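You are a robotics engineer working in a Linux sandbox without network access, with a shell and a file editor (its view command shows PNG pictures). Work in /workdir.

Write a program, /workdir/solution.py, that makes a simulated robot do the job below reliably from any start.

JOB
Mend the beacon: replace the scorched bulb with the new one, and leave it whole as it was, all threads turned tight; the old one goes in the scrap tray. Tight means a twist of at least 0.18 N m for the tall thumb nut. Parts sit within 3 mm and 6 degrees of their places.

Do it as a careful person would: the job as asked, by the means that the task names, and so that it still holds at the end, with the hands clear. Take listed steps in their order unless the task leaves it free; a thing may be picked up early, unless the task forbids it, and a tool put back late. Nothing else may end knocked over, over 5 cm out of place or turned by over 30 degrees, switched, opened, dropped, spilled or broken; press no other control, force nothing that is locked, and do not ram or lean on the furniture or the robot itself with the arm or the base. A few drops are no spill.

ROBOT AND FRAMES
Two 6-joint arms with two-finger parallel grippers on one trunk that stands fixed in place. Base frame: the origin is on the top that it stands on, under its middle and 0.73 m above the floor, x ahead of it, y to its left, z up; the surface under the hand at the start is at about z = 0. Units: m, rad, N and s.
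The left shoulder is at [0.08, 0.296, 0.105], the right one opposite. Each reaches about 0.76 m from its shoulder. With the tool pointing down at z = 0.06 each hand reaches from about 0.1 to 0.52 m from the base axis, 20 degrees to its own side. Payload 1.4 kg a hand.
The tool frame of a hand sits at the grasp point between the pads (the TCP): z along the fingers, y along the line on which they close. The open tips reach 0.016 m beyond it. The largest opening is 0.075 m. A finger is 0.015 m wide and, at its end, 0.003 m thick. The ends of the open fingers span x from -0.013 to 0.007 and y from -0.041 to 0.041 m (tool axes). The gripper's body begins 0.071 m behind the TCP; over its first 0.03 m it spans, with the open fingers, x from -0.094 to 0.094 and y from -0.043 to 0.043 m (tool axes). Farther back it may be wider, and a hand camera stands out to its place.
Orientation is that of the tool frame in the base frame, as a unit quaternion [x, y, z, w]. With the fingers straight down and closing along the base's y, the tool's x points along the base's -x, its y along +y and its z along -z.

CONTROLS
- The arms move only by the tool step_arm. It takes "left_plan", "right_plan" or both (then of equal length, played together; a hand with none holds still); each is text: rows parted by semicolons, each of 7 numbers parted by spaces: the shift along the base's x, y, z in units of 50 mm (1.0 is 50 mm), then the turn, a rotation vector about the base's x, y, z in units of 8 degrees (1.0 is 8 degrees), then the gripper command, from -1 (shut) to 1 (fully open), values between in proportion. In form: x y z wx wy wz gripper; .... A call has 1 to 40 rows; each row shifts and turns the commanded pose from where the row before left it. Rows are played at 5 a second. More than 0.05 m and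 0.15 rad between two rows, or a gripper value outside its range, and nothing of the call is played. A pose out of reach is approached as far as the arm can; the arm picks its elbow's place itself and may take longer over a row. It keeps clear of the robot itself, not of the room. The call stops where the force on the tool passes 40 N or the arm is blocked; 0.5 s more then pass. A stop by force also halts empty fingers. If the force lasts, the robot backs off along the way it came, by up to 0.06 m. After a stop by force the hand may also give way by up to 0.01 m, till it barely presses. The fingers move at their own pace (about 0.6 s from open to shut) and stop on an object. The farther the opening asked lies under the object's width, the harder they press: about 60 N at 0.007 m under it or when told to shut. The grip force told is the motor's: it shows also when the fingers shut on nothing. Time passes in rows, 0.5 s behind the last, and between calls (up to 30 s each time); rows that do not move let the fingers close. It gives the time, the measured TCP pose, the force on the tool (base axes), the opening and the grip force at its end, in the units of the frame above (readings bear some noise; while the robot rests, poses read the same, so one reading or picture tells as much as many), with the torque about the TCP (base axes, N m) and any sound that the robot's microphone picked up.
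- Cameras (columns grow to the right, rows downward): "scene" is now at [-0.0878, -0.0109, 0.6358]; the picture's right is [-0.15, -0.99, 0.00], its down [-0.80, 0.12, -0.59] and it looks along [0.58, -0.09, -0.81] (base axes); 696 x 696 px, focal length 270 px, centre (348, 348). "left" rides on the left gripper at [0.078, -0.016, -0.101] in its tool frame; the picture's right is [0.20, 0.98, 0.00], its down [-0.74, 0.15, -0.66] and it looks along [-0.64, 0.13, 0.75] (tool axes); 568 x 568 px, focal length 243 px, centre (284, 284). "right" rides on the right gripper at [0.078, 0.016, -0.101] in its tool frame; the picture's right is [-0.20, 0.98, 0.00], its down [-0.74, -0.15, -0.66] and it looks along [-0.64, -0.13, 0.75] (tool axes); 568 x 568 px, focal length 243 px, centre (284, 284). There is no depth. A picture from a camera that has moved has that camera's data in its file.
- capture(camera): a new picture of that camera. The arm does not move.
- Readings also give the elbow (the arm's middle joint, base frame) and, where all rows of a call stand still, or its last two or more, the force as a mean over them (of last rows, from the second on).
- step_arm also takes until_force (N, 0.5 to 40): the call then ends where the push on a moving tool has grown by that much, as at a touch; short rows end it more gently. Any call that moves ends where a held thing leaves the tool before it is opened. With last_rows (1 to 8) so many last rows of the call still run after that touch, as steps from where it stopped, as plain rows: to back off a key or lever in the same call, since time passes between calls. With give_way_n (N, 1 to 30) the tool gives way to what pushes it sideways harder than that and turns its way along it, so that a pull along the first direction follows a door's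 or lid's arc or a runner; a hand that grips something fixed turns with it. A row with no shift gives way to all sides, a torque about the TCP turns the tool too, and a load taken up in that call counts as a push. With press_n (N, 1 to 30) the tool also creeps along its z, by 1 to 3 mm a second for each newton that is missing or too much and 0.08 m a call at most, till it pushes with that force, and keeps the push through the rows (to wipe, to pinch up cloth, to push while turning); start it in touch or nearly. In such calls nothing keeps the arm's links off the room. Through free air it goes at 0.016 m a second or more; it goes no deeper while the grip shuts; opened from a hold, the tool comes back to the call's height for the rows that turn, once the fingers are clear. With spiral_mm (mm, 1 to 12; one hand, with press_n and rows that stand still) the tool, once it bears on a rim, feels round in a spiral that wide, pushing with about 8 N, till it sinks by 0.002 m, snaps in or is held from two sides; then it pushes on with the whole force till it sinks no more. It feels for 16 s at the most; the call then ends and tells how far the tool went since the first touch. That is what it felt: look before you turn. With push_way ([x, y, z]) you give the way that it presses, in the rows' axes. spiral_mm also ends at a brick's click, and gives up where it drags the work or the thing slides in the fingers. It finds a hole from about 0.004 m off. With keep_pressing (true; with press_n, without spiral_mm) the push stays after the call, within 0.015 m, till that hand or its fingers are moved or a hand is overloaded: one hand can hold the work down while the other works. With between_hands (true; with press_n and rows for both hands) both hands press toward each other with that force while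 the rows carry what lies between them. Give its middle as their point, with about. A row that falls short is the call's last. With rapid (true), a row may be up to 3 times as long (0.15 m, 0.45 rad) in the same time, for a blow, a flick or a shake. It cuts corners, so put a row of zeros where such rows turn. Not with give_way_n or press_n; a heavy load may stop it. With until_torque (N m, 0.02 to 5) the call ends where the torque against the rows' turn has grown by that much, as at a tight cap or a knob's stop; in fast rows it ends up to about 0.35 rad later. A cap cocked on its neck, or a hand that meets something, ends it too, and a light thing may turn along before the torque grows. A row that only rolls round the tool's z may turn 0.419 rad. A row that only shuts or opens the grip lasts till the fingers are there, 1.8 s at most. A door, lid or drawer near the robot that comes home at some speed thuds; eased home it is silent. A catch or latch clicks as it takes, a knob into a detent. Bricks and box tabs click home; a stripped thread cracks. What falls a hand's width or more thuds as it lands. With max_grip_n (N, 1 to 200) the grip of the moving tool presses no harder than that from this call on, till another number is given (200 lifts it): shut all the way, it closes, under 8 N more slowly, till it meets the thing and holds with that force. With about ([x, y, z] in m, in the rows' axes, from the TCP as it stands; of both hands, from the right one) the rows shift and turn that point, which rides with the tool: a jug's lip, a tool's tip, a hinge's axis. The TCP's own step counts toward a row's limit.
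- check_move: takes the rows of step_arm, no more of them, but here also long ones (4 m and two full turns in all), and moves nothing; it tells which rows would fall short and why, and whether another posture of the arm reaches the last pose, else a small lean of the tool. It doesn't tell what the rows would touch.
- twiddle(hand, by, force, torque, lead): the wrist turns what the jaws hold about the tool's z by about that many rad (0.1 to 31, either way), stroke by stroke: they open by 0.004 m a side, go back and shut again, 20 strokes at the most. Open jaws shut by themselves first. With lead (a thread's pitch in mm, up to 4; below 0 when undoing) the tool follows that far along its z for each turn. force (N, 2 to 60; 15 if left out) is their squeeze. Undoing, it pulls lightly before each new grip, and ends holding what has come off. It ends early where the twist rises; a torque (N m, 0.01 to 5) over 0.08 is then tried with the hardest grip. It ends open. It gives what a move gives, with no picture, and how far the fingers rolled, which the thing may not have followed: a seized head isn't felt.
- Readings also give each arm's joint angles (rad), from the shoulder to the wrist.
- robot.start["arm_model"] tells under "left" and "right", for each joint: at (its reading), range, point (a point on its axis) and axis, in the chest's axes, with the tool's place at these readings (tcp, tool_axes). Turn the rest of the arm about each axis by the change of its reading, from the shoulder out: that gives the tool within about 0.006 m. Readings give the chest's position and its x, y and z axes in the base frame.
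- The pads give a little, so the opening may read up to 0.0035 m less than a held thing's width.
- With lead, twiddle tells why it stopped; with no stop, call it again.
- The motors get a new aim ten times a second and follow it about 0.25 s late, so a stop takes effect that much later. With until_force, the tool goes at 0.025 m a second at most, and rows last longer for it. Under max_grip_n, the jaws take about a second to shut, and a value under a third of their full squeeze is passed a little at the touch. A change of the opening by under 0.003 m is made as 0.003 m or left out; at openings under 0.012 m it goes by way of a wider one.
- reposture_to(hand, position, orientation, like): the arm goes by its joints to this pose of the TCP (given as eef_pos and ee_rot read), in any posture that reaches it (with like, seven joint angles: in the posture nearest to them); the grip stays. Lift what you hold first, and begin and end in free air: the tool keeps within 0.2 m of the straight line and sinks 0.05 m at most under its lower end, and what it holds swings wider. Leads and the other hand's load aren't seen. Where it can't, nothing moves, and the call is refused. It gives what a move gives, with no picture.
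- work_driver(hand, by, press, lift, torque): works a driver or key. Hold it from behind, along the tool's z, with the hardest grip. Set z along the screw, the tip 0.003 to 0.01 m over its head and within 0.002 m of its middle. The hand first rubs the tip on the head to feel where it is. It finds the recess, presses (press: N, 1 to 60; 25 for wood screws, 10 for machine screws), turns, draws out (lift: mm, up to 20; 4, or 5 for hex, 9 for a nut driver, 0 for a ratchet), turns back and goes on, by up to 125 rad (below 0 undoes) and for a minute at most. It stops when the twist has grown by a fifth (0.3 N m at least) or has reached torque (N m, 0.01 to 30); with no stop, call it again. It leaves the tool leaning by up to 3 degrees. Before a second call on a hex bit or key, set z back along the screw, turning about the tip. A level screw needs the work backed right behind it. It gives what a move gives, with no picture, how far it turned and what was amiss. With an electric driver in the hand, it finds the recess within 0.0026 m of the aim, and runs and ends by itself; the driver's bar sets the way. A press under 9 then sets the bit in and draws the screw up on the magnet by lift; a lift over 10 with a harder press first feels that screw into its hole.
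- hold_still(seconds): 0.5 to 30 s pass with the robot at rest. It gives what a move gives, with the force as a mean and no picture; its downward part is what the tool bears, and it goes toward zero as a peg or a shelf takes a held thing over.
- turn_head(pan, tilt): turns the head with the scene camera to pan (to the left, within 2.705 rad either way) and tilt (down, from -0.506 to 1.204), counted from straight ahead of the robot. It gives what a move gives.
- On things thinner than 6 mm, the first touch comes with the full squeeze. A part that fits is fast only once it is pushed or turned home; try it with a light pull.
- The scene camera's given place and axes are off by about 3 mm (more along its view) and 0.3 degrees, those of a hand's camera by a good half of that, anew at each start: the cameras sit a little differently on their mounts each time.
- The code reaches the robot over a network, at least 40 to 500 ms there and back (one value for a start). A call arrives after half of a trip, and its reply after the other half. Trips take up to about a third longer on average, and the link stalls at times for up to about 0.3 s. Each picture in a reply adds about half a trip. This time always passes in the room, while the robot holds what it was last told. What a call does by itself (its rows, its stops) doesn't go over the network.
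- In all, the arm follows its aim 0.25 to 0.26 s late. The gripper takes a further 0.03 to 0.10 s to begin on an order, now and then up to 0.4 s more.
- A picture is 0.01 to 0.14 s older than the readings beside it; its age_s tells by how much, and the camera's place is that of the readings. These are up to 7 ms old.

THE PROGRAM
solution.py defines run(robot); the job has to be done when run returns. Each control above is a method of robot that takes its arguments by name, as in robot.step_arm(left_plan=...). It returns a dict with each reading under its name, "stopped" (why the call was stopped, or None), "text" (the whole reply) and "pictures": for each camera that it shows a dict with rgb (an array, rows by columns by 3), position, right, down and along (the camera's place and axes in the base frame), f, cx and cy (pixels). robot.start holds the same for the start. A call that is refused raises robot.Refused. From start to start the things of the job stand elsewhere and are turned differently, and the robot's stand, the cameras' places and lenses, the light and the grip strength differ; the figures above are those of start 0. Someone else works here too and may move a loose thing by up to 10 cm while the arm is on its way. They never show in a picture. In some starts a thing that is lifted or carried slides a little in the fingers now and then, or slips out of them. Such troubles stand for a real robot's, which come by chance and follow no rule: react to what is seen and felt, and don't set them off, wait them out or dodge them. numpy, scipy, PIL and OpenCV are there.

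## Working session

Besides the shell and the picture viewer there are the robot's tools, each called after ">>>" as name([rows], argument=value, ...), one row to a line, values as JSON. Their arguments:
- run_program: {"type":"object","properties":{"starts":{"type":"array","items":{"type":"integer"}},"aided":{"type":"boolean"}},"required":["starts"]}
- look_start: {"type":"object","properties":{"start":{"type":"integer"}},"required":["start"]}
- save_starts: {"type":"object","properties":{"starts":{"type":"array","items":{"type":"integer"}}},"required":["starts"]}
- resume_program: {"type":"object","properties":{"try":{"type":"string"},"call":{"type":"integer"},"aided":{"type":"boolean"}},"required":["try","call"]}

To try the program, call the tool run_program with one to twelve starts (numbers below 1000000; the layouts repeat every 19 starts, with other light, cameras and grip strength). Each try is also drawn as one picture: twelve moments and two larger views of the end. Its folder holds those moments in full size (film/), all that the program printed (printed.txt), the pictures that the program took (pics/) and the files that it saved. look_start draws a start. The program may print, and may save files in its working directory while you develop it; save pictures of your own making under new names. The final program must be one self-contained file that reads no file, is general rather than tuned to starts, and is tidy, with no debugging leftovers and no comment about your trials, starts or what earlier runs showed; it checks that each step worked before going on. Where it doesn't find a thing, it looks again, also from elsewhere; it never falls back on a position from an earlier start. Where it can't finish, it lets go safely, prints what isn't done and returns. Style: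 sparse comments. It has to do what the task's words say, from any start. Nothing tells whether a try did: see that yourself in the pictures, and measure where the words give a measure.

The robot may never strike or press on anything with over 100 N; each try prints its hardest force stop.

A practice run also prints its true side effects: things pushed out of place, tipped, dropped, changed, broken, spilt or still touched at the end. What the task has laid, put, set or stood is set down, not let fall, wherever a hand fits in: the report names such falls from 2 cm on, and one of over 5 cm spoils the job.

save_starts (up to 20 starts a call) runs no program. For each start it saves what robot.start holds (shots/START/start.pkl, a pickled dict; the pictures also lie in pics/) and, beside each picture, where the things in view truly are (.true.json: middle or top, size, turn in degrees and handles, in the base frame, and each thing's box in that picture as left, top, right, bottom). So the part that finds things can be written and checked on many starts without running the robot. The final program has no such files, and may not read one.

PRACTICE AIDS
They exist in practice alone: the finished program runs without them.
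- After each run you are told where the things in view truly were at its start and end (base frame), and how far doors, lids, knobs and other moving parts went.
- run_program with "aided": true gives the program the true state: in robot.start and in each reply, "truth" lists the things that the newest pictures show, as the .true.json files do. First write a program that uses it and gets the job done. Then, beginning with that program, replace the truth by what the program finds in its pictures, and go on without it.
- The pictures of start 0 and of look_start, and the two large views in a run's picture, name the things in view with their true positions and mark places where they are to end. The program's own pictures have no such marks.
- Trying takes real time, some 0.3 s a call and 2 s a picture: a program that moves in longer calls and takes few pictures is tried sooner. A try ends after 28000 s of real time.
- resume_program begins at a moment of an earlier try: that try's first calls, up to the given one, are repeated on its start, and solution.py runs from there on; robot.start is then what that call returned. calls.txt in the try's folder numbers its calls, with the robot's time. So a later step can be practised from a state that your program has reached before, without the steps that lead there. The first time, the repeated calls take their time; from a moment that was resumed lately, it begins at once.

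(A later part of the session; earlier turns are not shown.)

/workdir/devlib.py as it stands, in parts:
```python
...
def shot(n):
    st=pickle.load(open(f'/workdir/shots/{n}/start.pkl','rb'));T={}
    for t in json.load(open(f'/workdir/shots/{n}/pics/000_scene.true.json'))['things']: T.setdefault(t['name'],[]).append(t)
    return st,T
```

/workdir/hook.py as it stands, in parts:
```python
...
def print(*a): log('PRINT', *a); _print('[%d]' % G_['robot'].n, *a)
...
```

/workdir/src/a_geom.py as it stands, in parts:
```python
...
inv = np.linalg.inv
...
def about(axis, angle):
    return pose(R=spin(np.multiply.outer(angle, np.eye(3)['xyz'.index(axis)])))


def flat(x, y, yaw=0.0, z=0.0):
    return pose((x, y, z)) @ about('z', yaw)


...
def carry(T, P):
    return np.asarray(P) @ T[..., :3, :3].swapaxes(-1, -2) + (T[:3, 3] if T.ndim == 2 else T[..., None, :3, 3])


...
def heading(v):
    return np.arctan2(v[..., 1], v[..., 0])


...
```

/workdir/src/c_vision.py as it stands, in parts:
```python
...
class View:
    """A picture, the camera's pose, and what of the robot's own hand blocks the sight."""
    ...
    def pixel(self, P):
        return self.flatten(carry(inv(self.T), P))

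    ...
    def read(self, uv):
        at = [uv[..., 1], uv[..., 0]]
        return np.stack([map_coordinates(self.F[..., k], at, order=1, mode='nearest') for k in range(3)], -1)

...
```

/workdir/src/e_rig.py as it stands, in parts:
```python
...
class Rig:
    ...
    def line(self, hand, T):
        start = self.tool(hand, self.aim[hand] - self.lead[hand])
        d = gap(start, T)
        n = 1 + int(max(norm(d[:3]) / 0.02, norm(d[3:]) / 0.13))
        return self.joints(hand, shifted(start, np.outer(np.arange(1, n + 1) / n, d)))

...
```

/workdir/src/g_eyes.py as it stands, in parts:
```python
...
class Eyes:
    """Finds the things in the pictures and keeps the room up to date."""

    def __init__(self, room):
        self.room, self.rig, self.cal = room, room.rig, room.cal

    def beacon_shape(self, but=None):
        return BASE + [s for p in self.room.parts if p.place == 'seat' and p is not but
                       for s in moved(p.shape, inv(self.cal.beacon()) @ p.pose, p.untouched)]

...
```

```bash
cd /workdir && cat runs/019_start2/trace.txt && ls runs/019_start2 runs/019_start2/fits runs/019_start2/film && sed -n 20,45p runs/019_start2/calls.txt | cut -c1-300
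```

```text
[0 0] == 0 find the things
[0 0]    anchor left [ 0.  0. -0.  0.  0. -0.]
[2 4]    anchor right [ 0.1  0.5 -0.   0.  -0.1  0.1]
[5 7]    beacon scene True (129 0.79 84) [-1.8  3.2 -0.8  0.  -0.   4. ]
[5 7] == 1 stand the new bulb up
[5 7]    sightings scene [(np.float64(0.66), [0.163, -0.125, 0.01]), (np.float64(0.06), [0.297, -0.074, 0.01]), (np.float64(0.06), [0.036, 0.069, 0.01])]
[6 15]    jaws [0.075] 0.075 0.0
[6 15] travel right (0.201,-0.058,0.189 h60 t29)
[8 18]    beacon right True (273 0.78 156) [-10.   -1.7   3.7  -1.3   2.9  -3.1]
[8 18] travel right (0.204,0.007,0.164 h8 t17)
[10 22]    beacon right True (296 0.74 175) [ 1.8  0.1  2.4  0.7 -0.2  0. ]
[10 22] travel right (0.255,-0.021,0.155 h111 t17)
[12 27]    beacon right True (349 0.82 223) [ 0.5 -2.  -1.5 -0.4  0.  -0.3]
[12 27] travel right (0.206,-0.049,0.124 h60 t40)
[14 30]    beacon right False (144 0.38 43) [-0.3 -0.8  0.7 -0.1  0.1  0.2]
[14 30] travel right (0.245,-0.029,0.174 h94 t17)
[16 34]    beacon right True (361 0.86 238) [ 0.1 -0.6 -1.4 -0.3 -0.1 -0.3]
[16 34] travel right (0.164,-0.137,0.094 h94 t9)
[18 37]    beacon right True (52 0.51 24) [ 0.2 -0.4 -0.3 -0.  -0.   0. ]
[18 37] travel right (0.149,-0.129,0.095 h26 t9)
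[20 42]    beacon right True (114 0.84 73) [-0.9  2.4  1.4  0.3  0.2 -0.1]
[20 42] confirm new bulb True table err [ 2.7 -3.   0.1] tilt 92/90
[20 42] travel right (0.177,-0.130,0.066 h-10 t-24)
[22 47]    jaws [0.034] 0.0342 0.0
[23 47]    beacon right False (85 0.32 10) [ 0.1 -2.  -0.7 -0.  -0.2  0.4]
[23 47]    refind new bulb (22 0.33 7) (45 0.66 26) WIDE off [-1.8  0.2 -0.3 -0.6  4.4 -0. ] 1.0 err [-1.7 -4.   0.5] tilt 89/90
[25 53]    creep () [-0.7  0.1  0.4 -0.   0.1  0.1] [-0.7, -0.6, 0.0]
[26 57]    creep () [ 0.1 -1.2  0.5  0.  -0.1  0. ] [-1.4, -0.2, 0.1]
[27 59]    jaws [0.0, 28.0] 0.0186 25.8
[28 61] travel right (0.118,0.012,0.082 h79 t56)
[29 65]    ! stopped in row 17 (right hand): the arm was blocked (upper arm on something outside); the commanded pose is now the measured one
[29 65] PRINT bring the new bulb to the table: the right hand was stopped: stopped in row 17 (right hand): the arm was blocked (upper arm on something outside); the commanded pose is now the measured one
[30 68]    anchor right [  0.8   0.6 -11.7  -1.8   0.6  -0.1]
[31 69] travel right (0.118,0.012,0.082 h79 t56)
[33 71]    beacon right True (262 0.85 172) [-4.7  0.7  5.   0.7  0.4  0.3]
[33 71]    in_hand new bulb (29 0.45 15) (35 0.44 15)  off [-0.   0.6 -0.3  0.4 -0.   0. ] 0.0009 err [-1.6 -0.5  2.5] tilt 13/15
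[36 78]    creep (2.5,) [ 0.   0.5  1.5  0.1 -0.2 -0.2] [-1.7, -0.2, 3.3]
[36 78]    relax twist -0.09
[38 82]    jaws [0.034] 0.0336 0.0
[40 84]    beacon right True (136 0.46 66) [-1.6 -1.5 -0.6 -0.2  0.1  0.3]
[40 84]    refind new bulb (27 0.28 4) (17 0.21 -0)  off [-1.1 -0.3 -0.4  0.   0.4  0. ] 0.0 err [-0.9  4.6  0.2] tilt 0/0
[40 84] PRINT bring the new bulb to the table: the new bulb did not stay where it was put
[40 84]    relax twist 0.04
[42 91]    jaws [0.0436] 0.0435 0.0
[43 94]    anchor right [-0.5  0.2 -2.5 -0.3 -0.   0.1]
[44 95]    sightings right [(np.float64(0.37), [0.167, 0.164, 0.01]), (np.float64(0.35), [0.216, 0.265, 0.02]), (np.float64(0.34), [0.185, 0.264, 0.01])]
[44 95] travel right (0.176,0.141,0.091 h111 t17)
[46 100]    beacon right True (70 0.50 37) [-0.5 -1.4  1.3 -0.   0.2  0. ]
[46 100] confirm new bulb False lost err [-0.9  4.6  0.2] tilt 0/0
[47 104]    jaws [0.075] 0.075 0.1
[47 104] travel left (0.198,0.077,0.189 h-58 t29)
[47 104] travel right home
[50 113]    beacon left True (226 0.72 126) [ 4.4 -1.3 -0.2  0.5 -0.7 -3.7]
[50 113] travel left (0.254,0.044,0.164 h-110 t17)
[52 117]    beacon left True (348 0.81 225) [-1.7 -3.  -0.4 -0.4  0.4  0.2]
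[52 117] travel left (0.206,0.012,0.155 h-7 t17)
[54 122]    beacon left True (312 0.76 201) [-0.3  1.1  1.6  0.3  0.1 -0.2]
[54 122] travel left (0.204,0.068,0.124 h-58 t40)
[56 125]    beacon left True (297 0.79 169) [ 0.9  0.9  2.8  0.1 -0.3  0.4]
[56 125] travel left (0.204,0.260,0.104 h22 t9)
[58 130]    beacon left False (19 0.28 6) [ 0.9 -1.5  0.4 -0.1 -0.1 -0.1]
[58 130] confirm new bulb False lost err [-0.9  4.6  0.2] tilt 0/0
[58 130] travel left (0.173,0.260,0.094 h19 t9)
[60 134]    beacon left False (30 0.47 16) [-0.3 -2.  -1.1 -0.3  0.1 -0.1]
[60 134] confirm new bulb False lost err [-0.9  4.6  0.2] tilt 0/0
[60 134]    sightings left [(np.float64(0.48), [0.122, 0.007, 0.01]), (np.float64(0.3), [0.37, -0.3, 0.01]), (np.float64(0.12), [0.266, -0.137, 0.01])]
[60 134]    sightings left [(np.float64(0.53), [0.107, 0.003, 0.01]), (np.float64(0.25), [0.41, -0.292, 0.01]), (np.float64(0.15), [0.108, 0.024, 0.01])]
[60 134]    sightings left [(np.float64(0.39), [0.342, -0.109, 0.01]), (np.float64(0.25), [0.339, -0.042, 0.01]), (np.float64(0.19), [0.319, 0.043, 0.01])]
[60 134]    sightings left [(np.float64(0.47), [0.332, -0.027, 0.02]), (np.float64(0.41), [0.122, -0.009, 0.01]), (np.float64(0.41), [0.122, -0.013, 0.01])]
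[60 134] travel left (0.098,0.012,0.094 h-47 t9)
[62 142]    beacon left True (218 0.86 150) [ 2.6  0.2  2.1  0.2 -0.4 -0.4]
[62 142] travel left (0.127,0.025,0.104 h-112 t9)
[64 147]    beacon left True (359 0.69 214) [ 1.6 -0.5  1.2 -0.1 -0.1 -0.1]
[64 147] confirm new bulb True table err [ 0.8 -2.7  0. ] tilt 1/0
[64 147] == 2 take off the thumb nut
[64 147] travel left (0.242,-0.056,0.097 h-167 t-0)
[66 152]    jaws [0.0376] 0.0381 0.1
[67 152]    beacon left False (149 0.26 19) [-0.7 -0.2 -0.5 -0.   0.1  0.3]
[69 155]    creep () [ 0.8 -0.3  0.   0.1  0.3  0. ] [-1.0, 2.5, -1.3]
[70 159]    creep () [ 0.1  0.1 -1.9  0.2  0.1 -0.2] [-2.8, 7.8, -2.8]
[80 242] strokes left [-167.3  -18.3] 39.2 twist -0.03 w 0.0252 41.9
[82 244]    jaws [0.0, 20.0] 0.0255 22.9
[83 246] travel left (0.316,0.162,0.073 h-28 t0)
[85 250]    beacon left False (129 0.36 41) [ 0.1 -1.2 -1.5 -0.3  0.3  0. ]
[85 250]    in_hand thumb nut (59 0.84 40) (61 0.86 41)  off [-0.3 -0.7  0.7 -0.8  0.3 -0. ] 0.0013 err [ 1.5 -0.3 -1.1] tilt 1/2
[88 256]    creep (2.5,) [ 0.7 -0.3 -1.9 -0.   0.1  0. ] [-1.1, 0.2, 1.9]
[88 256]    relax twist 0.01
[90 259]    jaws [0.0396] 0.0393 0.0
[92 261]    beacon left False (116 0.34 33) [ 0.3 -1.3  0.1 -0.3  0.1  0. ]
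[92 261]    refind thumb nut (61 0.95 40) (61 0.95 41)  off [-0.4 -0.7 -0.2 -0.1  0.   0. ] 1.0 err [ 0.1 -0.8 -0. ] tilt 0/0
runs/019_start2:
calls.txt
film
film.png
fits
pics
printed.txt
solution.py
state_5.pkl
state_64.pkl
state_92.pkl
trace.txt

runs/019_start2/film:
00_0s.png
01_15s.png
02_33s.png
03_47s.png
04_65s.png
05_84s.png
06_104s.png
07_125s.png
08_151s.png
09_169s.png
10_216s.png
11_261s.png

runs/019_start2/fits:
0014_beacon.jpg
0023_beacon.jpg
0023_refind_newbulb.jpg
0033_in_hand_newbulb.jpg
0040_refind_newbulb.jpg
0060_beacon.jpg
0067_beacon.jpg
0085_beacon.jpg
0085_in_hand_thumbnut.jpg
0092_beacon.jpg
0092_refind_thumbnut.jpg
20 42.0 s capture
21 45.8 s step_arm
22 47.3 s step_arm
23 47.6 s capture
24 51.1 s check_move
25 53.3 s step_arm
26 56.9 s step_arm
27 58.6 s step_arm
28 60.8 s step_arm
29 64.9 s step_arm
30 67.7 s step_arm
31 68.7 s reposture_to
32 70.7 s step_arm
33 70.9 s capture
34 72.8 s check_move
35 74.6 s step_arm
36 78.5 s step_arm
37 80.3 s step_arm
38 81.6 s step_arm
39 83.8 s step_arm
40 84.0 s capture
41 89.1 s step_arm
42 90.7 s step_arm
43 94.0 s step_arm
44 95.0 s reposture_to
45 99.8 s step_arm
```

```bash
cd /workdir && cat mont.py dbg.py devlib.py; python mont.py runs/019_start2/fits/0014_beacon.jpg runs/019_start2/fits/0023_beacon.jpg runs/019_start2/fits/0023_refind_newbulb.jpg runs/019_start2/fits/0033_in_hand_newbulb.jpg runs/019_start2/fits/0040_refind_newbulb.jpg runs/019_start2/fits/0067_beacon.jpg -o v/m.png -c 3 -s 0.7
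```

```text
import sys
from PIL import Image, ImageDraw
def mont(files,out,cols=3,scale=1,crop=None,rot=False):
    ims=[]
    for f in files:
        im=Image.open(f).convert('RGB')
        if crop: im=im.crop(crop)
        if rot: im=im.rotate(180)
        im=im.resize((int(im.width*scale),int(im.height*scale)),Image.LANCZOS)
        ImageDraw.Draw(im).text((3,3),f.split('/')[-1],fill=(255,255,0))
        ims.append(im)
    w=max(i.width for i in ims);h=max(i.height for i in ims)
    cols=min(cols,len(ims))
    W=Image.new('RGB',(w*cols,h*((len(ims)+cols-1)//cols)))
    for i,im in enumerate(ims): W.paste(im,((i%cols)*w,(i//cols)*h))
    W.save(out)
if __name__=='__main__':
    import argparse
    a=argparse.ArgumentParser();a.add_argument('files',nargs='+');a.add_argument('-o',default='v/m.png');a.add_argument('-c',type=int,default=3);a.add_argument('-s',type=float,default=1);a.add_argument('--crop');a.add_argument('-r',action='store_true')
    x=a.parse_args();mont(x.files,x.o,x.c,x.s,tuple(map(int,x.crop.split(','))) if x.crop else None,x.r)
import cv2,numpy as np
def drawfit(fits,vi=0,k=4,pad=15):
    fits=fits if isinstance(fits,list) else [fits]
    v=fits[0].views[vi];ms=[f.marks[vi] for f in fits]
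    uv=np.vstack([m[2]-m[4][:,None]*m[1] for m in ms]);w=np.concatenate([m[3] for m in ms]);r=np.concatenate([m[4] for m in ms])
    if len(uv)==0: return v.rgb[::-1,::-1]
    lo=np.maximum(uv.min(0).astype(int)-pad,0);hi=uv.max(0).astype(int)+pad
    im=cv2.resize(v.rgb[lo[1]:hi[1],lo[0]:hi[0]],None,fx=k,fy=k,interpolation=cv2.INTER_CUBIC)
    for u,ww,rr in zip(uv,w,r):
        cv2.circle(im,tuple(((u-lo+.5)*k).astype(int)),1,(0,255,0) if ww>0.2 and abs(rr)<0.9 else (0,80,255),-1)
    return im if getattr(v,'name','')=='scene' else im[::-1,::-1]
def tile(ims,out='v/m.png',cols=3,size=500,names=None):
    cols=min(cols,len(ims))
    W=np.zeros((size*((len(ims)+cols-1)//cols),size*cols,3),np.uint8)
    for i,im in enumerate(ims):
        f=size/max(im.shape[:2]);im=cv2.resize(np.ascontiguousarray(im),None,fx=f,fy=f,interpolation=cv2.INTER_AREA if f<1 else cv2.INTER_CUBIC)[:size,:size].copy()
        if names: cv2.putText(im,str(names[i]),(3,14),0,0.5,(255,255,0))
        W[i//cols*size:i//cols*size+im.shape[0],i%cols*size:i%cols*size+im.shape[1]]=im
    cv2.imwrite(out,W[...,::-1])
import glob,pickle,time,sys,os,json
exec(''.join(open(f).read() for f in sorted(glob.glob('/workdir/src/[a-y]_*.py'))))
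from dbg import *
np.set_printoptions(precision=2,suppress=True,linewidth=190)
U=np.array([1e3,1e3,1e3,57.3,57.3,57.3])
def shot(n):
    st=pickle.load(open(f'/workdir/shots/{n}/start.pkl','rb'));T={}
    for t in json.load(open(f'/workdir/shots/{n}/pics/000_scene.true.json'))['things']: T.setdefault(t['name'],[]).append(t)
    return st,T
```

View /workdir/runs/019_start2/film/04_65s.png

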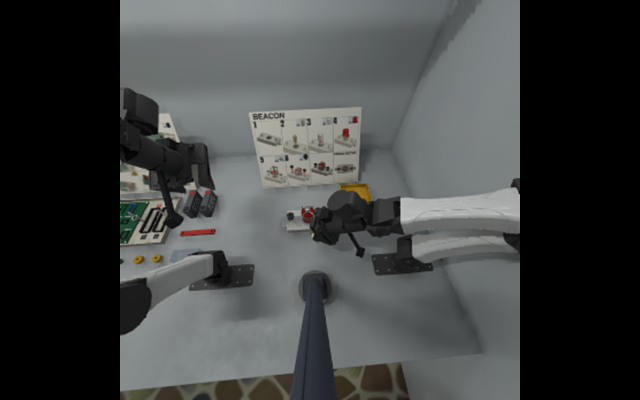

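```bash
cd /workdir && python mont.py $(for i in 0 1 2 3 4 5 6 7 8 9 10 11 12 13 14 15 16 17 18; do echo shots/$i/pics/000_scene.png; done) -o v/m2.png -c 5 -s 0.55; python - <<'E'
exec(open('devlib.py').read())
for n in range(19):
    st,T=shot(n)
    print(n, sorted(T.keys()) if n==2 else '', st['head pan, tilt'])
E
python - <<'E'
import json
print(open('/workdir/shots/2/pics/000_scene.true.json').read()[:1500])
E
```

```text
0  [-0.15, 0.944]
1  [-0.251, 1.161]
2 ['brass thumb nut', 'clear fuse cover', 'leaflet', 'new bulb', 'red clamp bar', 'red lens', 'scrap tray', 'scrap tray inside', 'standby battery', 'tall thumb nut', 'wire guard'] [-0.079, 0.97]
3  [0.494, 1.079]
4  [0.019, 1.093]
5  [-0.093, 1.089]
6  [-0.028, 0.833]
7  [-0.106, 1.159]
8  [-0.068, 0.977]
9  [0.077, 1.079]
10  [0.054, 1.114]
11  [-0.016, 1.018]
12  [-0.22, 1.005]
13  [0.066, 0.831]
14  [-0.079, 1.026]
15  [-0.223, 1.182]
16  [-0.084, 0.995]
17  [-0.026, 0.829]
18  [0.136, 0.869]
{"time_s": 0.0, "things": [{"name": "red lens", "centre": [0.24, 0.01, 0.055], "size": [0.058, 0.058, 0.054], "yaw": -90.0, "tilt": 0, "foot_top_z": [0.028, 0.082], "box": [315, 359, 339, 389]}, {"name": "wire guard", "centre": [0.24, 0.01, 0.067], "size": [0.148, 0.062, 0.071], "yaw": -90.0, "tilt": 0, "foot_top_z": [0.032, 0.103], "box": [293, 357, 363, 393]}, {"name": "new bulb", "centre": [0.161, -0.125, 0.01], "size": [0.02, 0.02, 0.04], "yaw": -11.0, "tilt": 90, "foot_top_z": [0.0, 0.02], "box": [390, 403, 400, 424]}, {"name": "tall thumb nut", "centre": [0.24, 0.074, 0.049], "size": [0.026, 0.026, 0.028], "yaw": -90.0, "tilt": 0, "foot_top_z": [0.035, 0.063], "box": [290, 369, 303, 384]}, {"name": "tall thumb nut", "centre": [0.24, -0.054, 0.049], "size": [0.026, 0.026, 0.028], "yaw": -90.0, "tilt": 0, "foot_top_z":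 [0.035, 0.063], "box": [351, 365, 364, 380]}, {"name": "scrap tray inside", "top": [0.35, -0.19, 0.004], "size": [0.108, 0.078], "yaw": -90.0}, {"name": "standby battery", "centre": [0.34, 0.405, 0.029], "size": [0.024, 0.097, 0.057], "yaw": -90.0, "tilt": 0, "foot_top_z": [0.0, 0.057], "box": [137, 330, 170, 378]}, {"name": "scrap tray", "centre": [0.35, -0.19, 0.013], "size": [0.12, 0.09, 0.026], "yaw": -90.0, "tilt": 0, "foot_top_z": [0.0, 0.026], "box": [382, 319, 438, 357]}, {"name": "standby battery", "centre": [0.34, 0.465, 0.029], "size": [0.024, 0.097, 0.057], "yaw": -90.0, "tilt": 0, "foot_top_z": [0.0, 0.057], "box": [129, 332, 145, 365]}, {"name
```

View /workdir/v/m2.png

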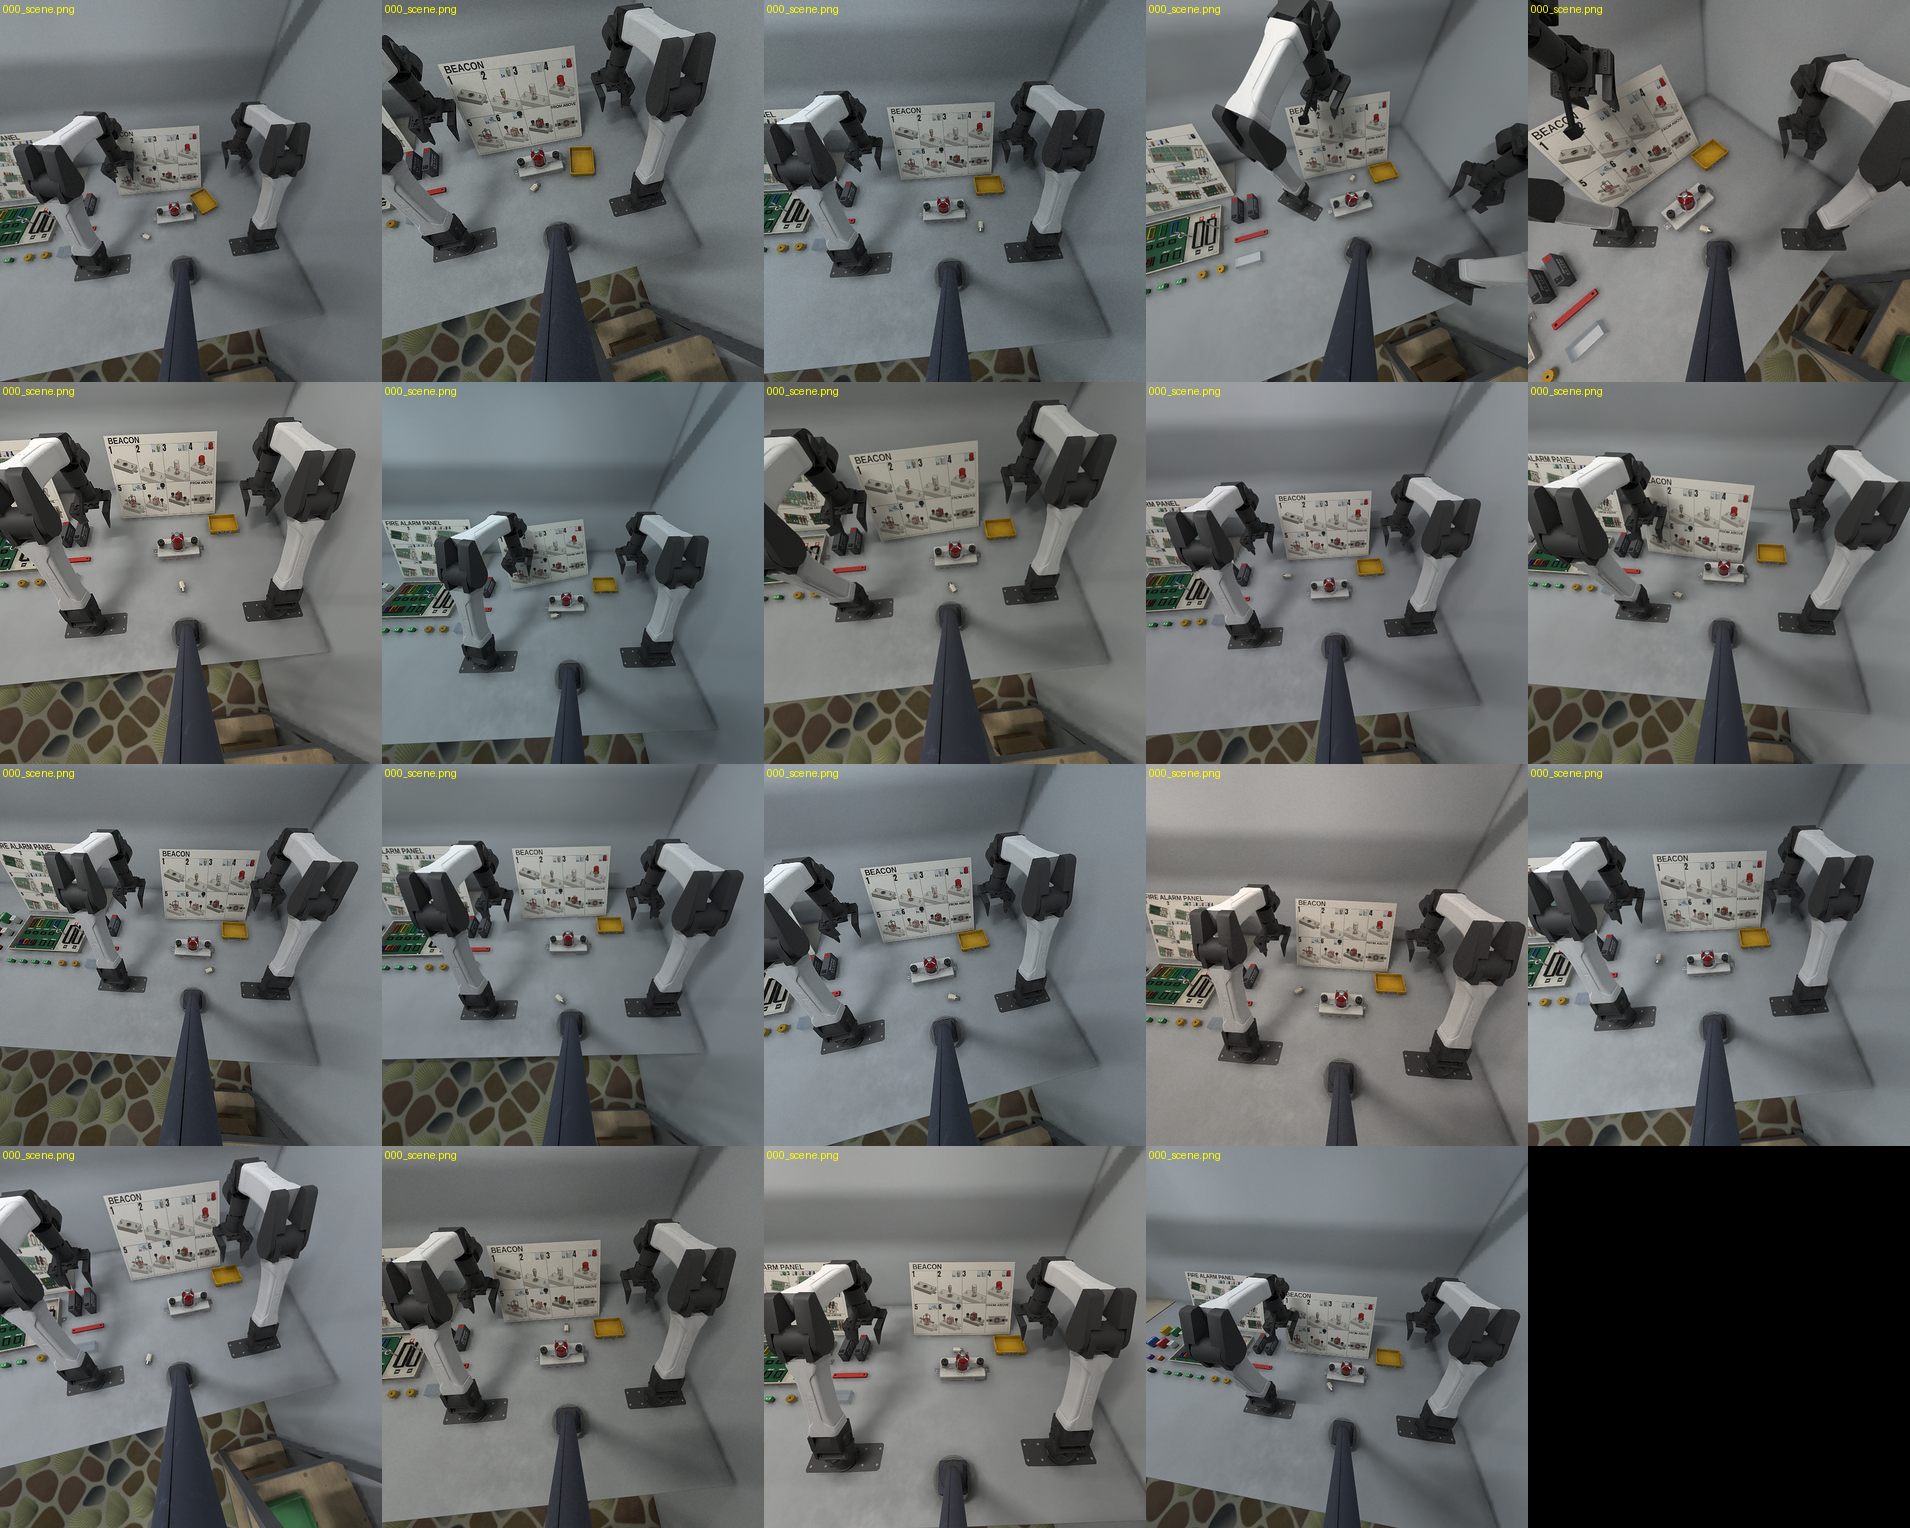

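View /workdir/v/m.png

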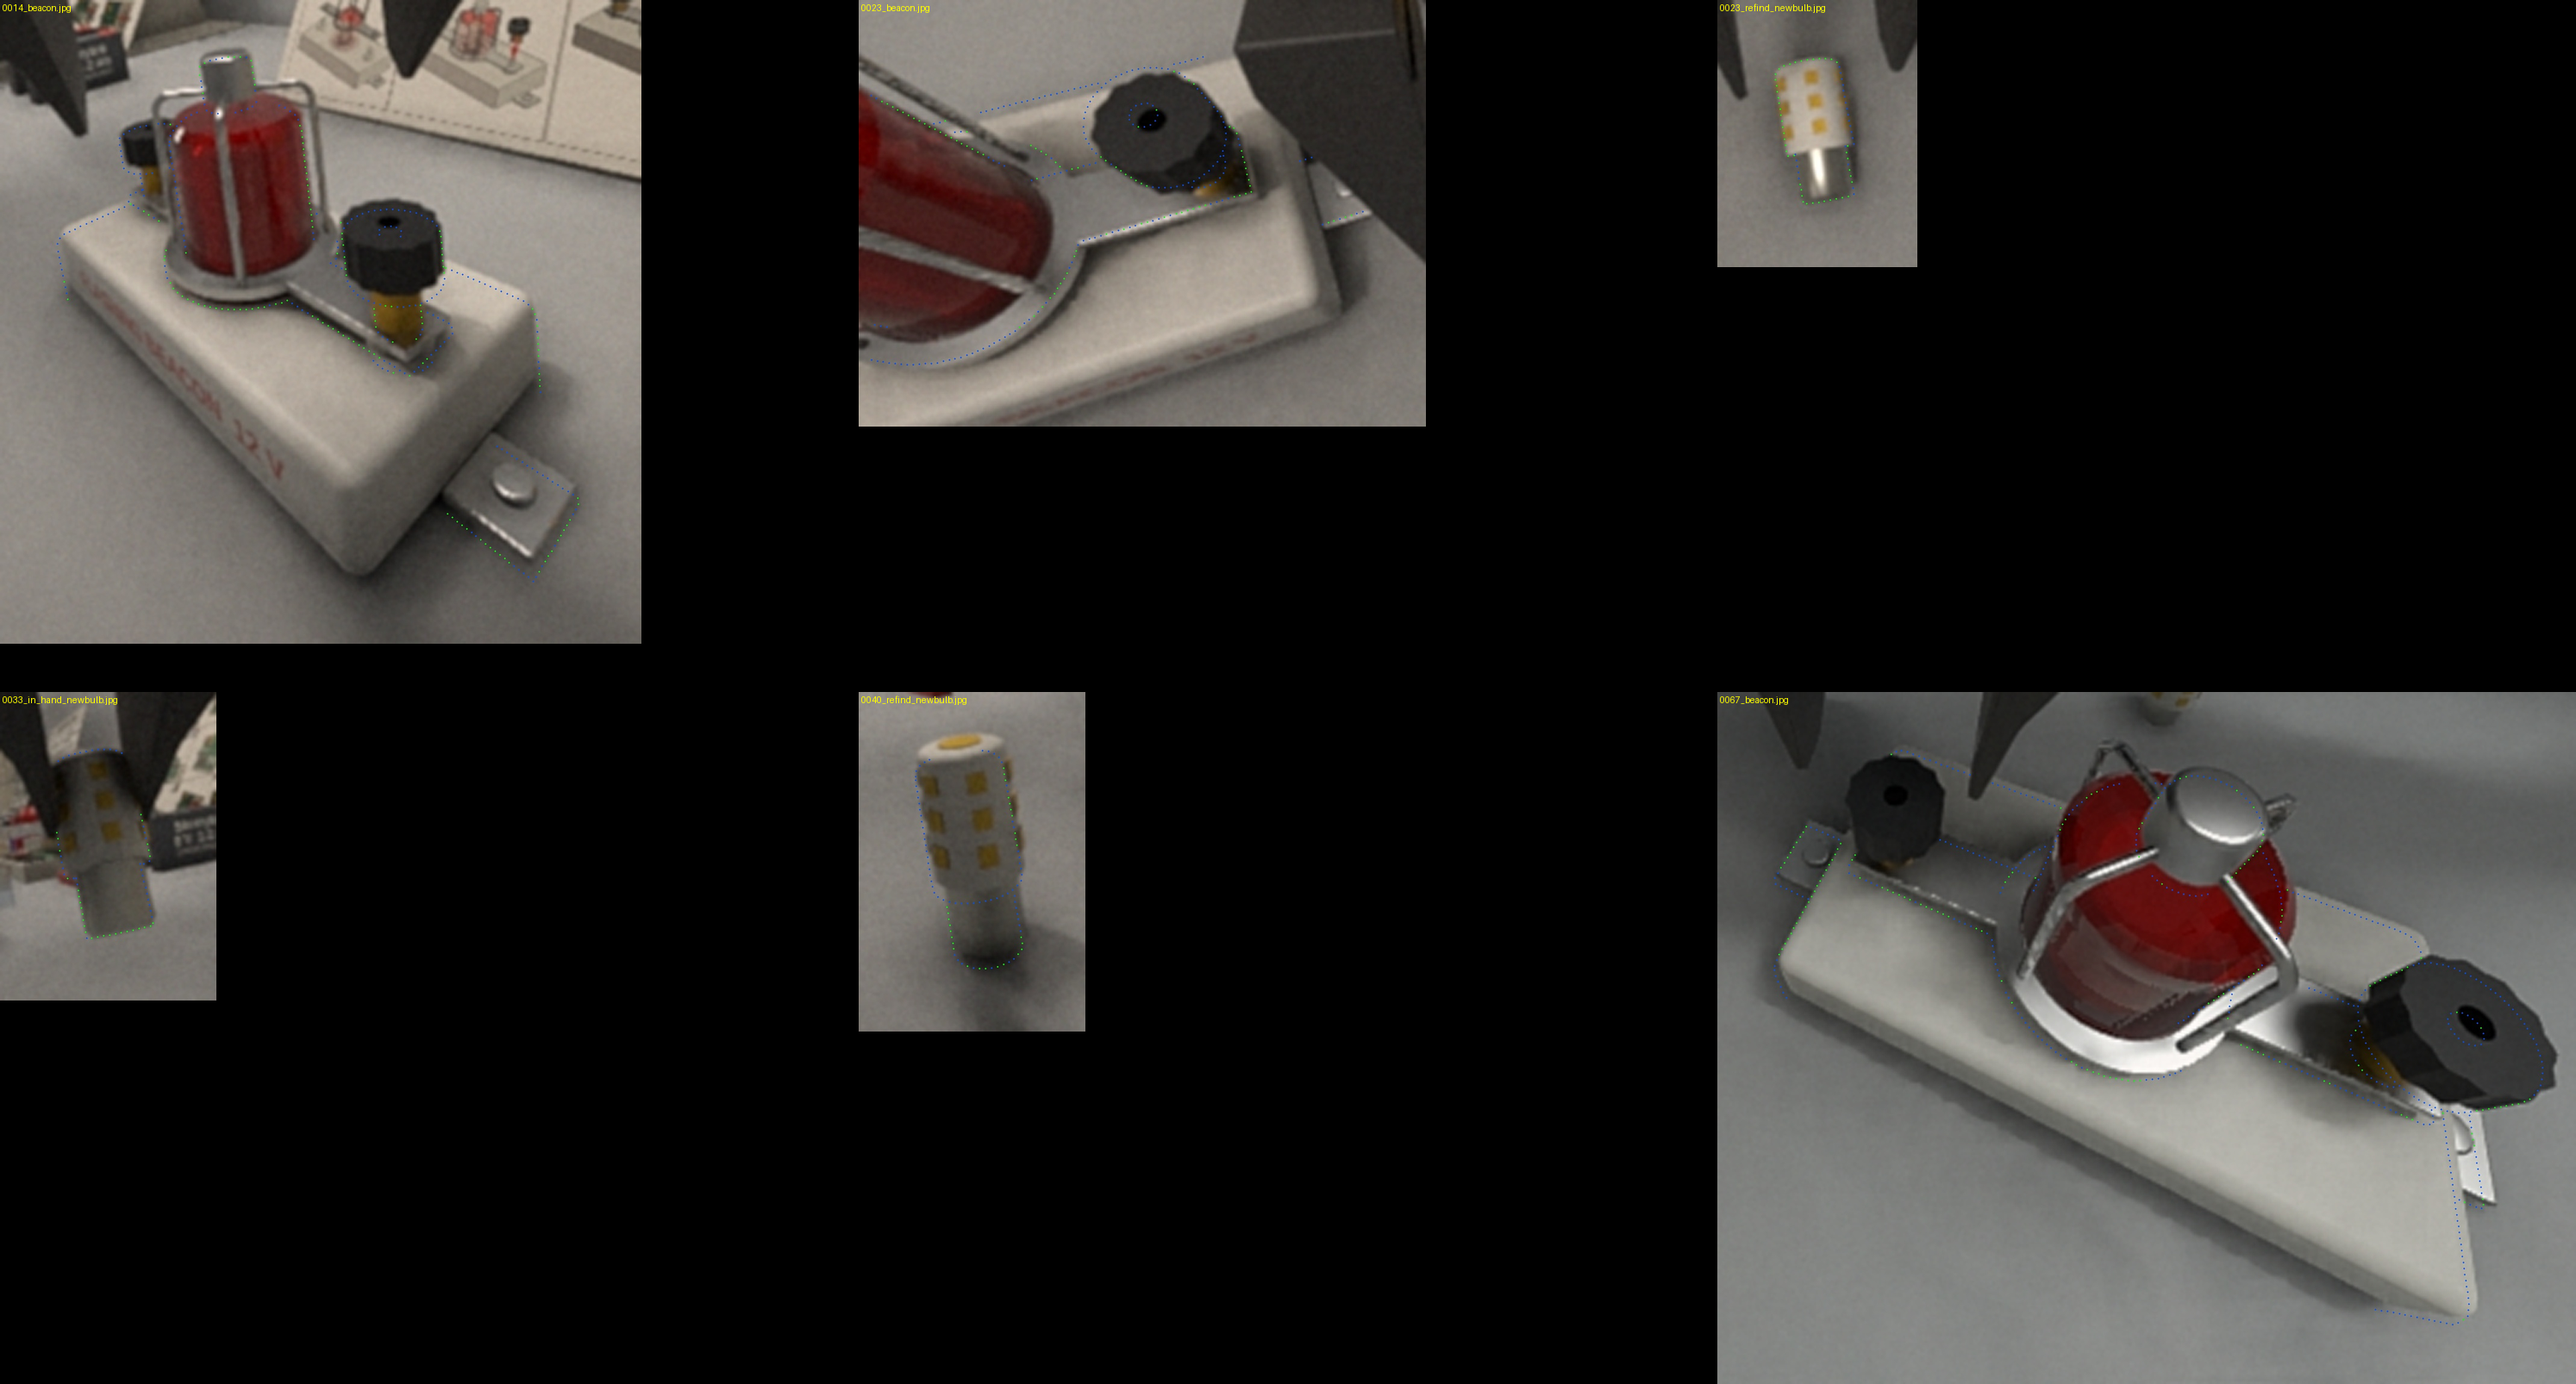

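```bash
cd /workdir && cat > wall.py <<'E'
exec(open('devlib.py').read())
ims=[]
for n in range(19):
    st,T=shot(n)
    v=View(st['pictures']['scene'],'scene')
    g=T['wire guard'][0]; c=np.array(g['centre']); yaw=np.radians(g['yaw'])
    B=flat(c[0],c[1],yaw)
    if (inv(B)@np.r_[T['leaflet'][0]['centre'],1])[1]<0: B=B@about('z',np.pi)
    o={k:np.round(carry(inv(B),np.array(T[k][0]['centre']))[:2],3).tolist() for k in ('red clamp bar','clear fuse cover') if k in T}
    print(n,'yaw %.0f'%np.degrees(heading(B[:,0])),'feet',carry(inv(B),np.array([[0.06,0.3,0],[0.06,-0.3,0]]))[:,:2].round(3).tolist(),o)
    X,Y=np.meshgrid(np.arange(0.2,0.8,0.002),np.arange(0.5,-0.5,-0.002))
    uv=v.pixel(carry(B,np.dstack([X,Y,0*X]).reshape(-1,3))).reshape(*X.shape,2).astype(np.float32)
    im=cv2.remap(v.rgb,uv[...,0],uv[...,1],cv2.INTER_LINEAR)
    m=np.median(im[im.sum(2)>0]);im=np.clip((im.astype(float)-m)*2.5+128,0,255).astype(np.uint8)
    for x in (0.3,0.4,0.5,0.6,0.7):
        for y0 in (0,240,485): cv2.line(im,(int((x-0.2)/0.002),y0),(int((x-0.2)/0.002),y0+15),(255,0,0))
    cv2.putText(im,str(n),(3,14),0,0.5,(255,255,0));ims.append(im)
ims+=[0*ims[0]]*2
cv2.imwrite('v/m.png',np.vstack([np.hstack(ims[i:i+7]) for i in (0,7,14)])[...,::-1])
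E
python wall.py
```

```text
0 yaw -90 feet [[-0.29, -0.18], [0.31, -0.18]] {'red clamp bar': [-0.415, -0.015], 'clear fuse cover': [-0.42, -0.105]}
1 yaw -90 feet [[-0.29, -0.23], [0.31, -0.23]] {'red clamp bar': [-0.415, -0.015], 'clear fuse cover': [-0.42, -0.105]}
2 yaw -90 feet [[-0.29, -0.18], [0.31, -0.18]] {'red clamp bar': [-0.415, -0.015], 'clear fuse cover': [-0.42, -0.105]}
3 yaw -45 feet [[-0.21, 0.064], [0.214, -0.36]] {}
4 yaw -45 feet [[-0.21, 0.064], [0.214, -0.36]] {}
5 yaw -90 feet [[-0.29, -0.28], [0.31, -0.28]] {'red clamp bar': [-0.415, -0.015], 'clear fuse cover': [-0.42, -0.105]}
6 yaw -90 feet [[-0.29, -0.23], [0.31, -0.23]] {'red clamp bar': [-0.415, -0.015], 'clear fuse cover': [-0.42, -0.105]}
7 yaw -90 feet [[-0.34, -0.18], [0.26, -0.18]] {'red clamp bar': [-0.415, -0.015]}
8 yaw -90 feet [[-0.29, -0.18], [0.31, -0.18]] {'red clamp bar': [-0.415, -0.015], 'clear fuse cover': [-0.42, -0.105]}
9 yaw -90 feet [[-0.29, -0.18], [0.31, -0.18]] {'red clamp bar': [-0.415, -0.015], 'clear fuse cover': [-0.42, -0.105]}
10 yaw -90 feet [[-0.29, -0.18], [0.31, -0.18]] {'red clamp bar': [-0.415, -0.015], 'clear fuse cover': [-0.42, -0.105]}
11 yaw -90 feet [[-0.29, -0.28], [0.31, -0.28]] {'red clamp bar': [-0.415, -0.015], 'clear fuse cover': [-0.42, -0.105]}
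12 yaw -90 feet [[-0.29, -0.18], [0.31, -0.18]] {'red clamp bar': [-0.415, -0.015], 'clear fuse cover': [-0.42, -0.105]}
13 yaw -90 feet [[-0.29, -0.18], [0.31, -0.18]] {'red clamp bar': [-0.415, -0.015], 'clear fuse cover': [-0.42, -0.105]}
14 yaw -90 feet [[-0.29, -0.18], [0.31, -0.18]] {'red clamp bar': [-0.415, -0.015], 'clear fuse cover': [-0.42, -0.105]}
15 yaw -90 feet [[-0.39, -0.23], [0.21, -0.23]] {'red clamp bar': [-0.415, -0.015], 'clear fuse cover': [-0.42, -0.105]}
16 yaw -90 feet [[-0.29, -0.18], [0.31, -0.18]] {'red clamp bar': [-0.415, -0.015], 'clear fuse cover': [-0.42, -0.105]}
17 yaw -90 feet [[-0.34, -0.28], [0.26, -0.28]] {'red clamp bar': [-0.415, -0.015], 'clear fuse cover': [-0.42, -0.105]}
18 yaw -90 feet [[-0.29, -0.18], [0.31, -0.18]] {'red clamp bar': [-0.415, -0.015]}
```

View /workdir/v/m.png

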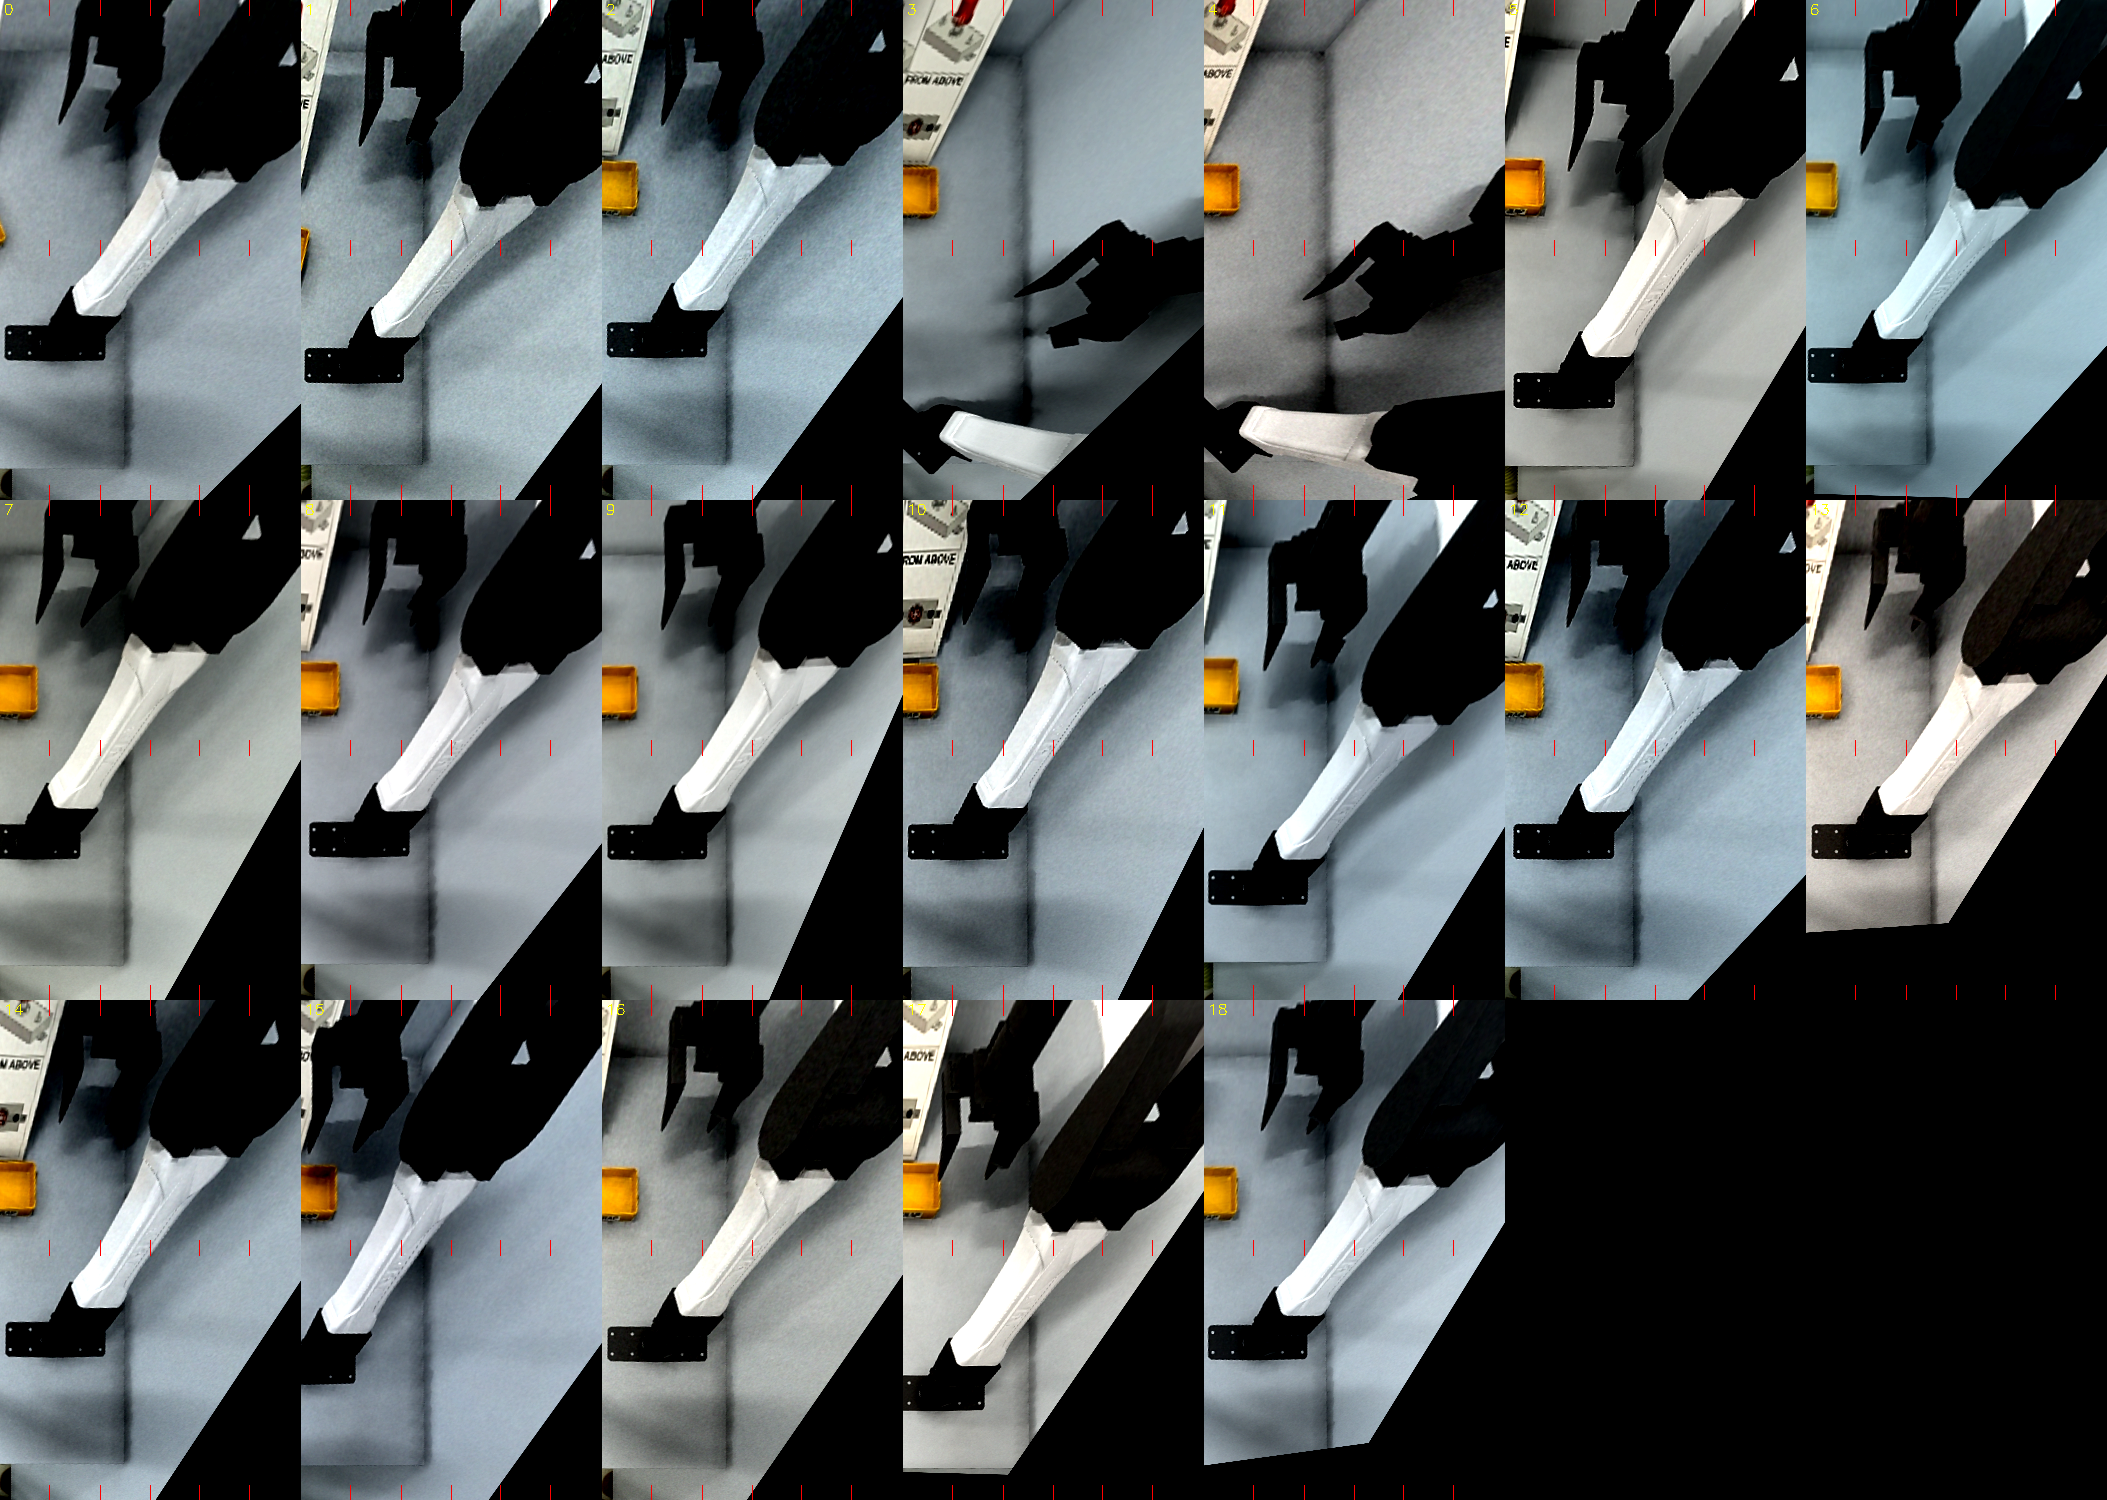

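```bash
cd /workdir && ls runs/019_start2/pics | head -12; du -sh runs; df -h . | tail -1; cp solution.py /tmp/sol_keep.py; cat > solution.py <<'E'
def run(robot):
    s=robot.start
    for k in ('right_elbow','right_joint angles','right_eef_pos','right_contact_force'): print(k,s[k])
E
```

```text
000_left.json
000_left.png
000_right.json
000_right.png
000_scene.json
000_scene.png
006_scene.json
006_scene.png
010_right.json
010_right.png
013_right.json
013_right.png
293M	runs
/dev/vda        252G  1.8G   80G   3% /
```

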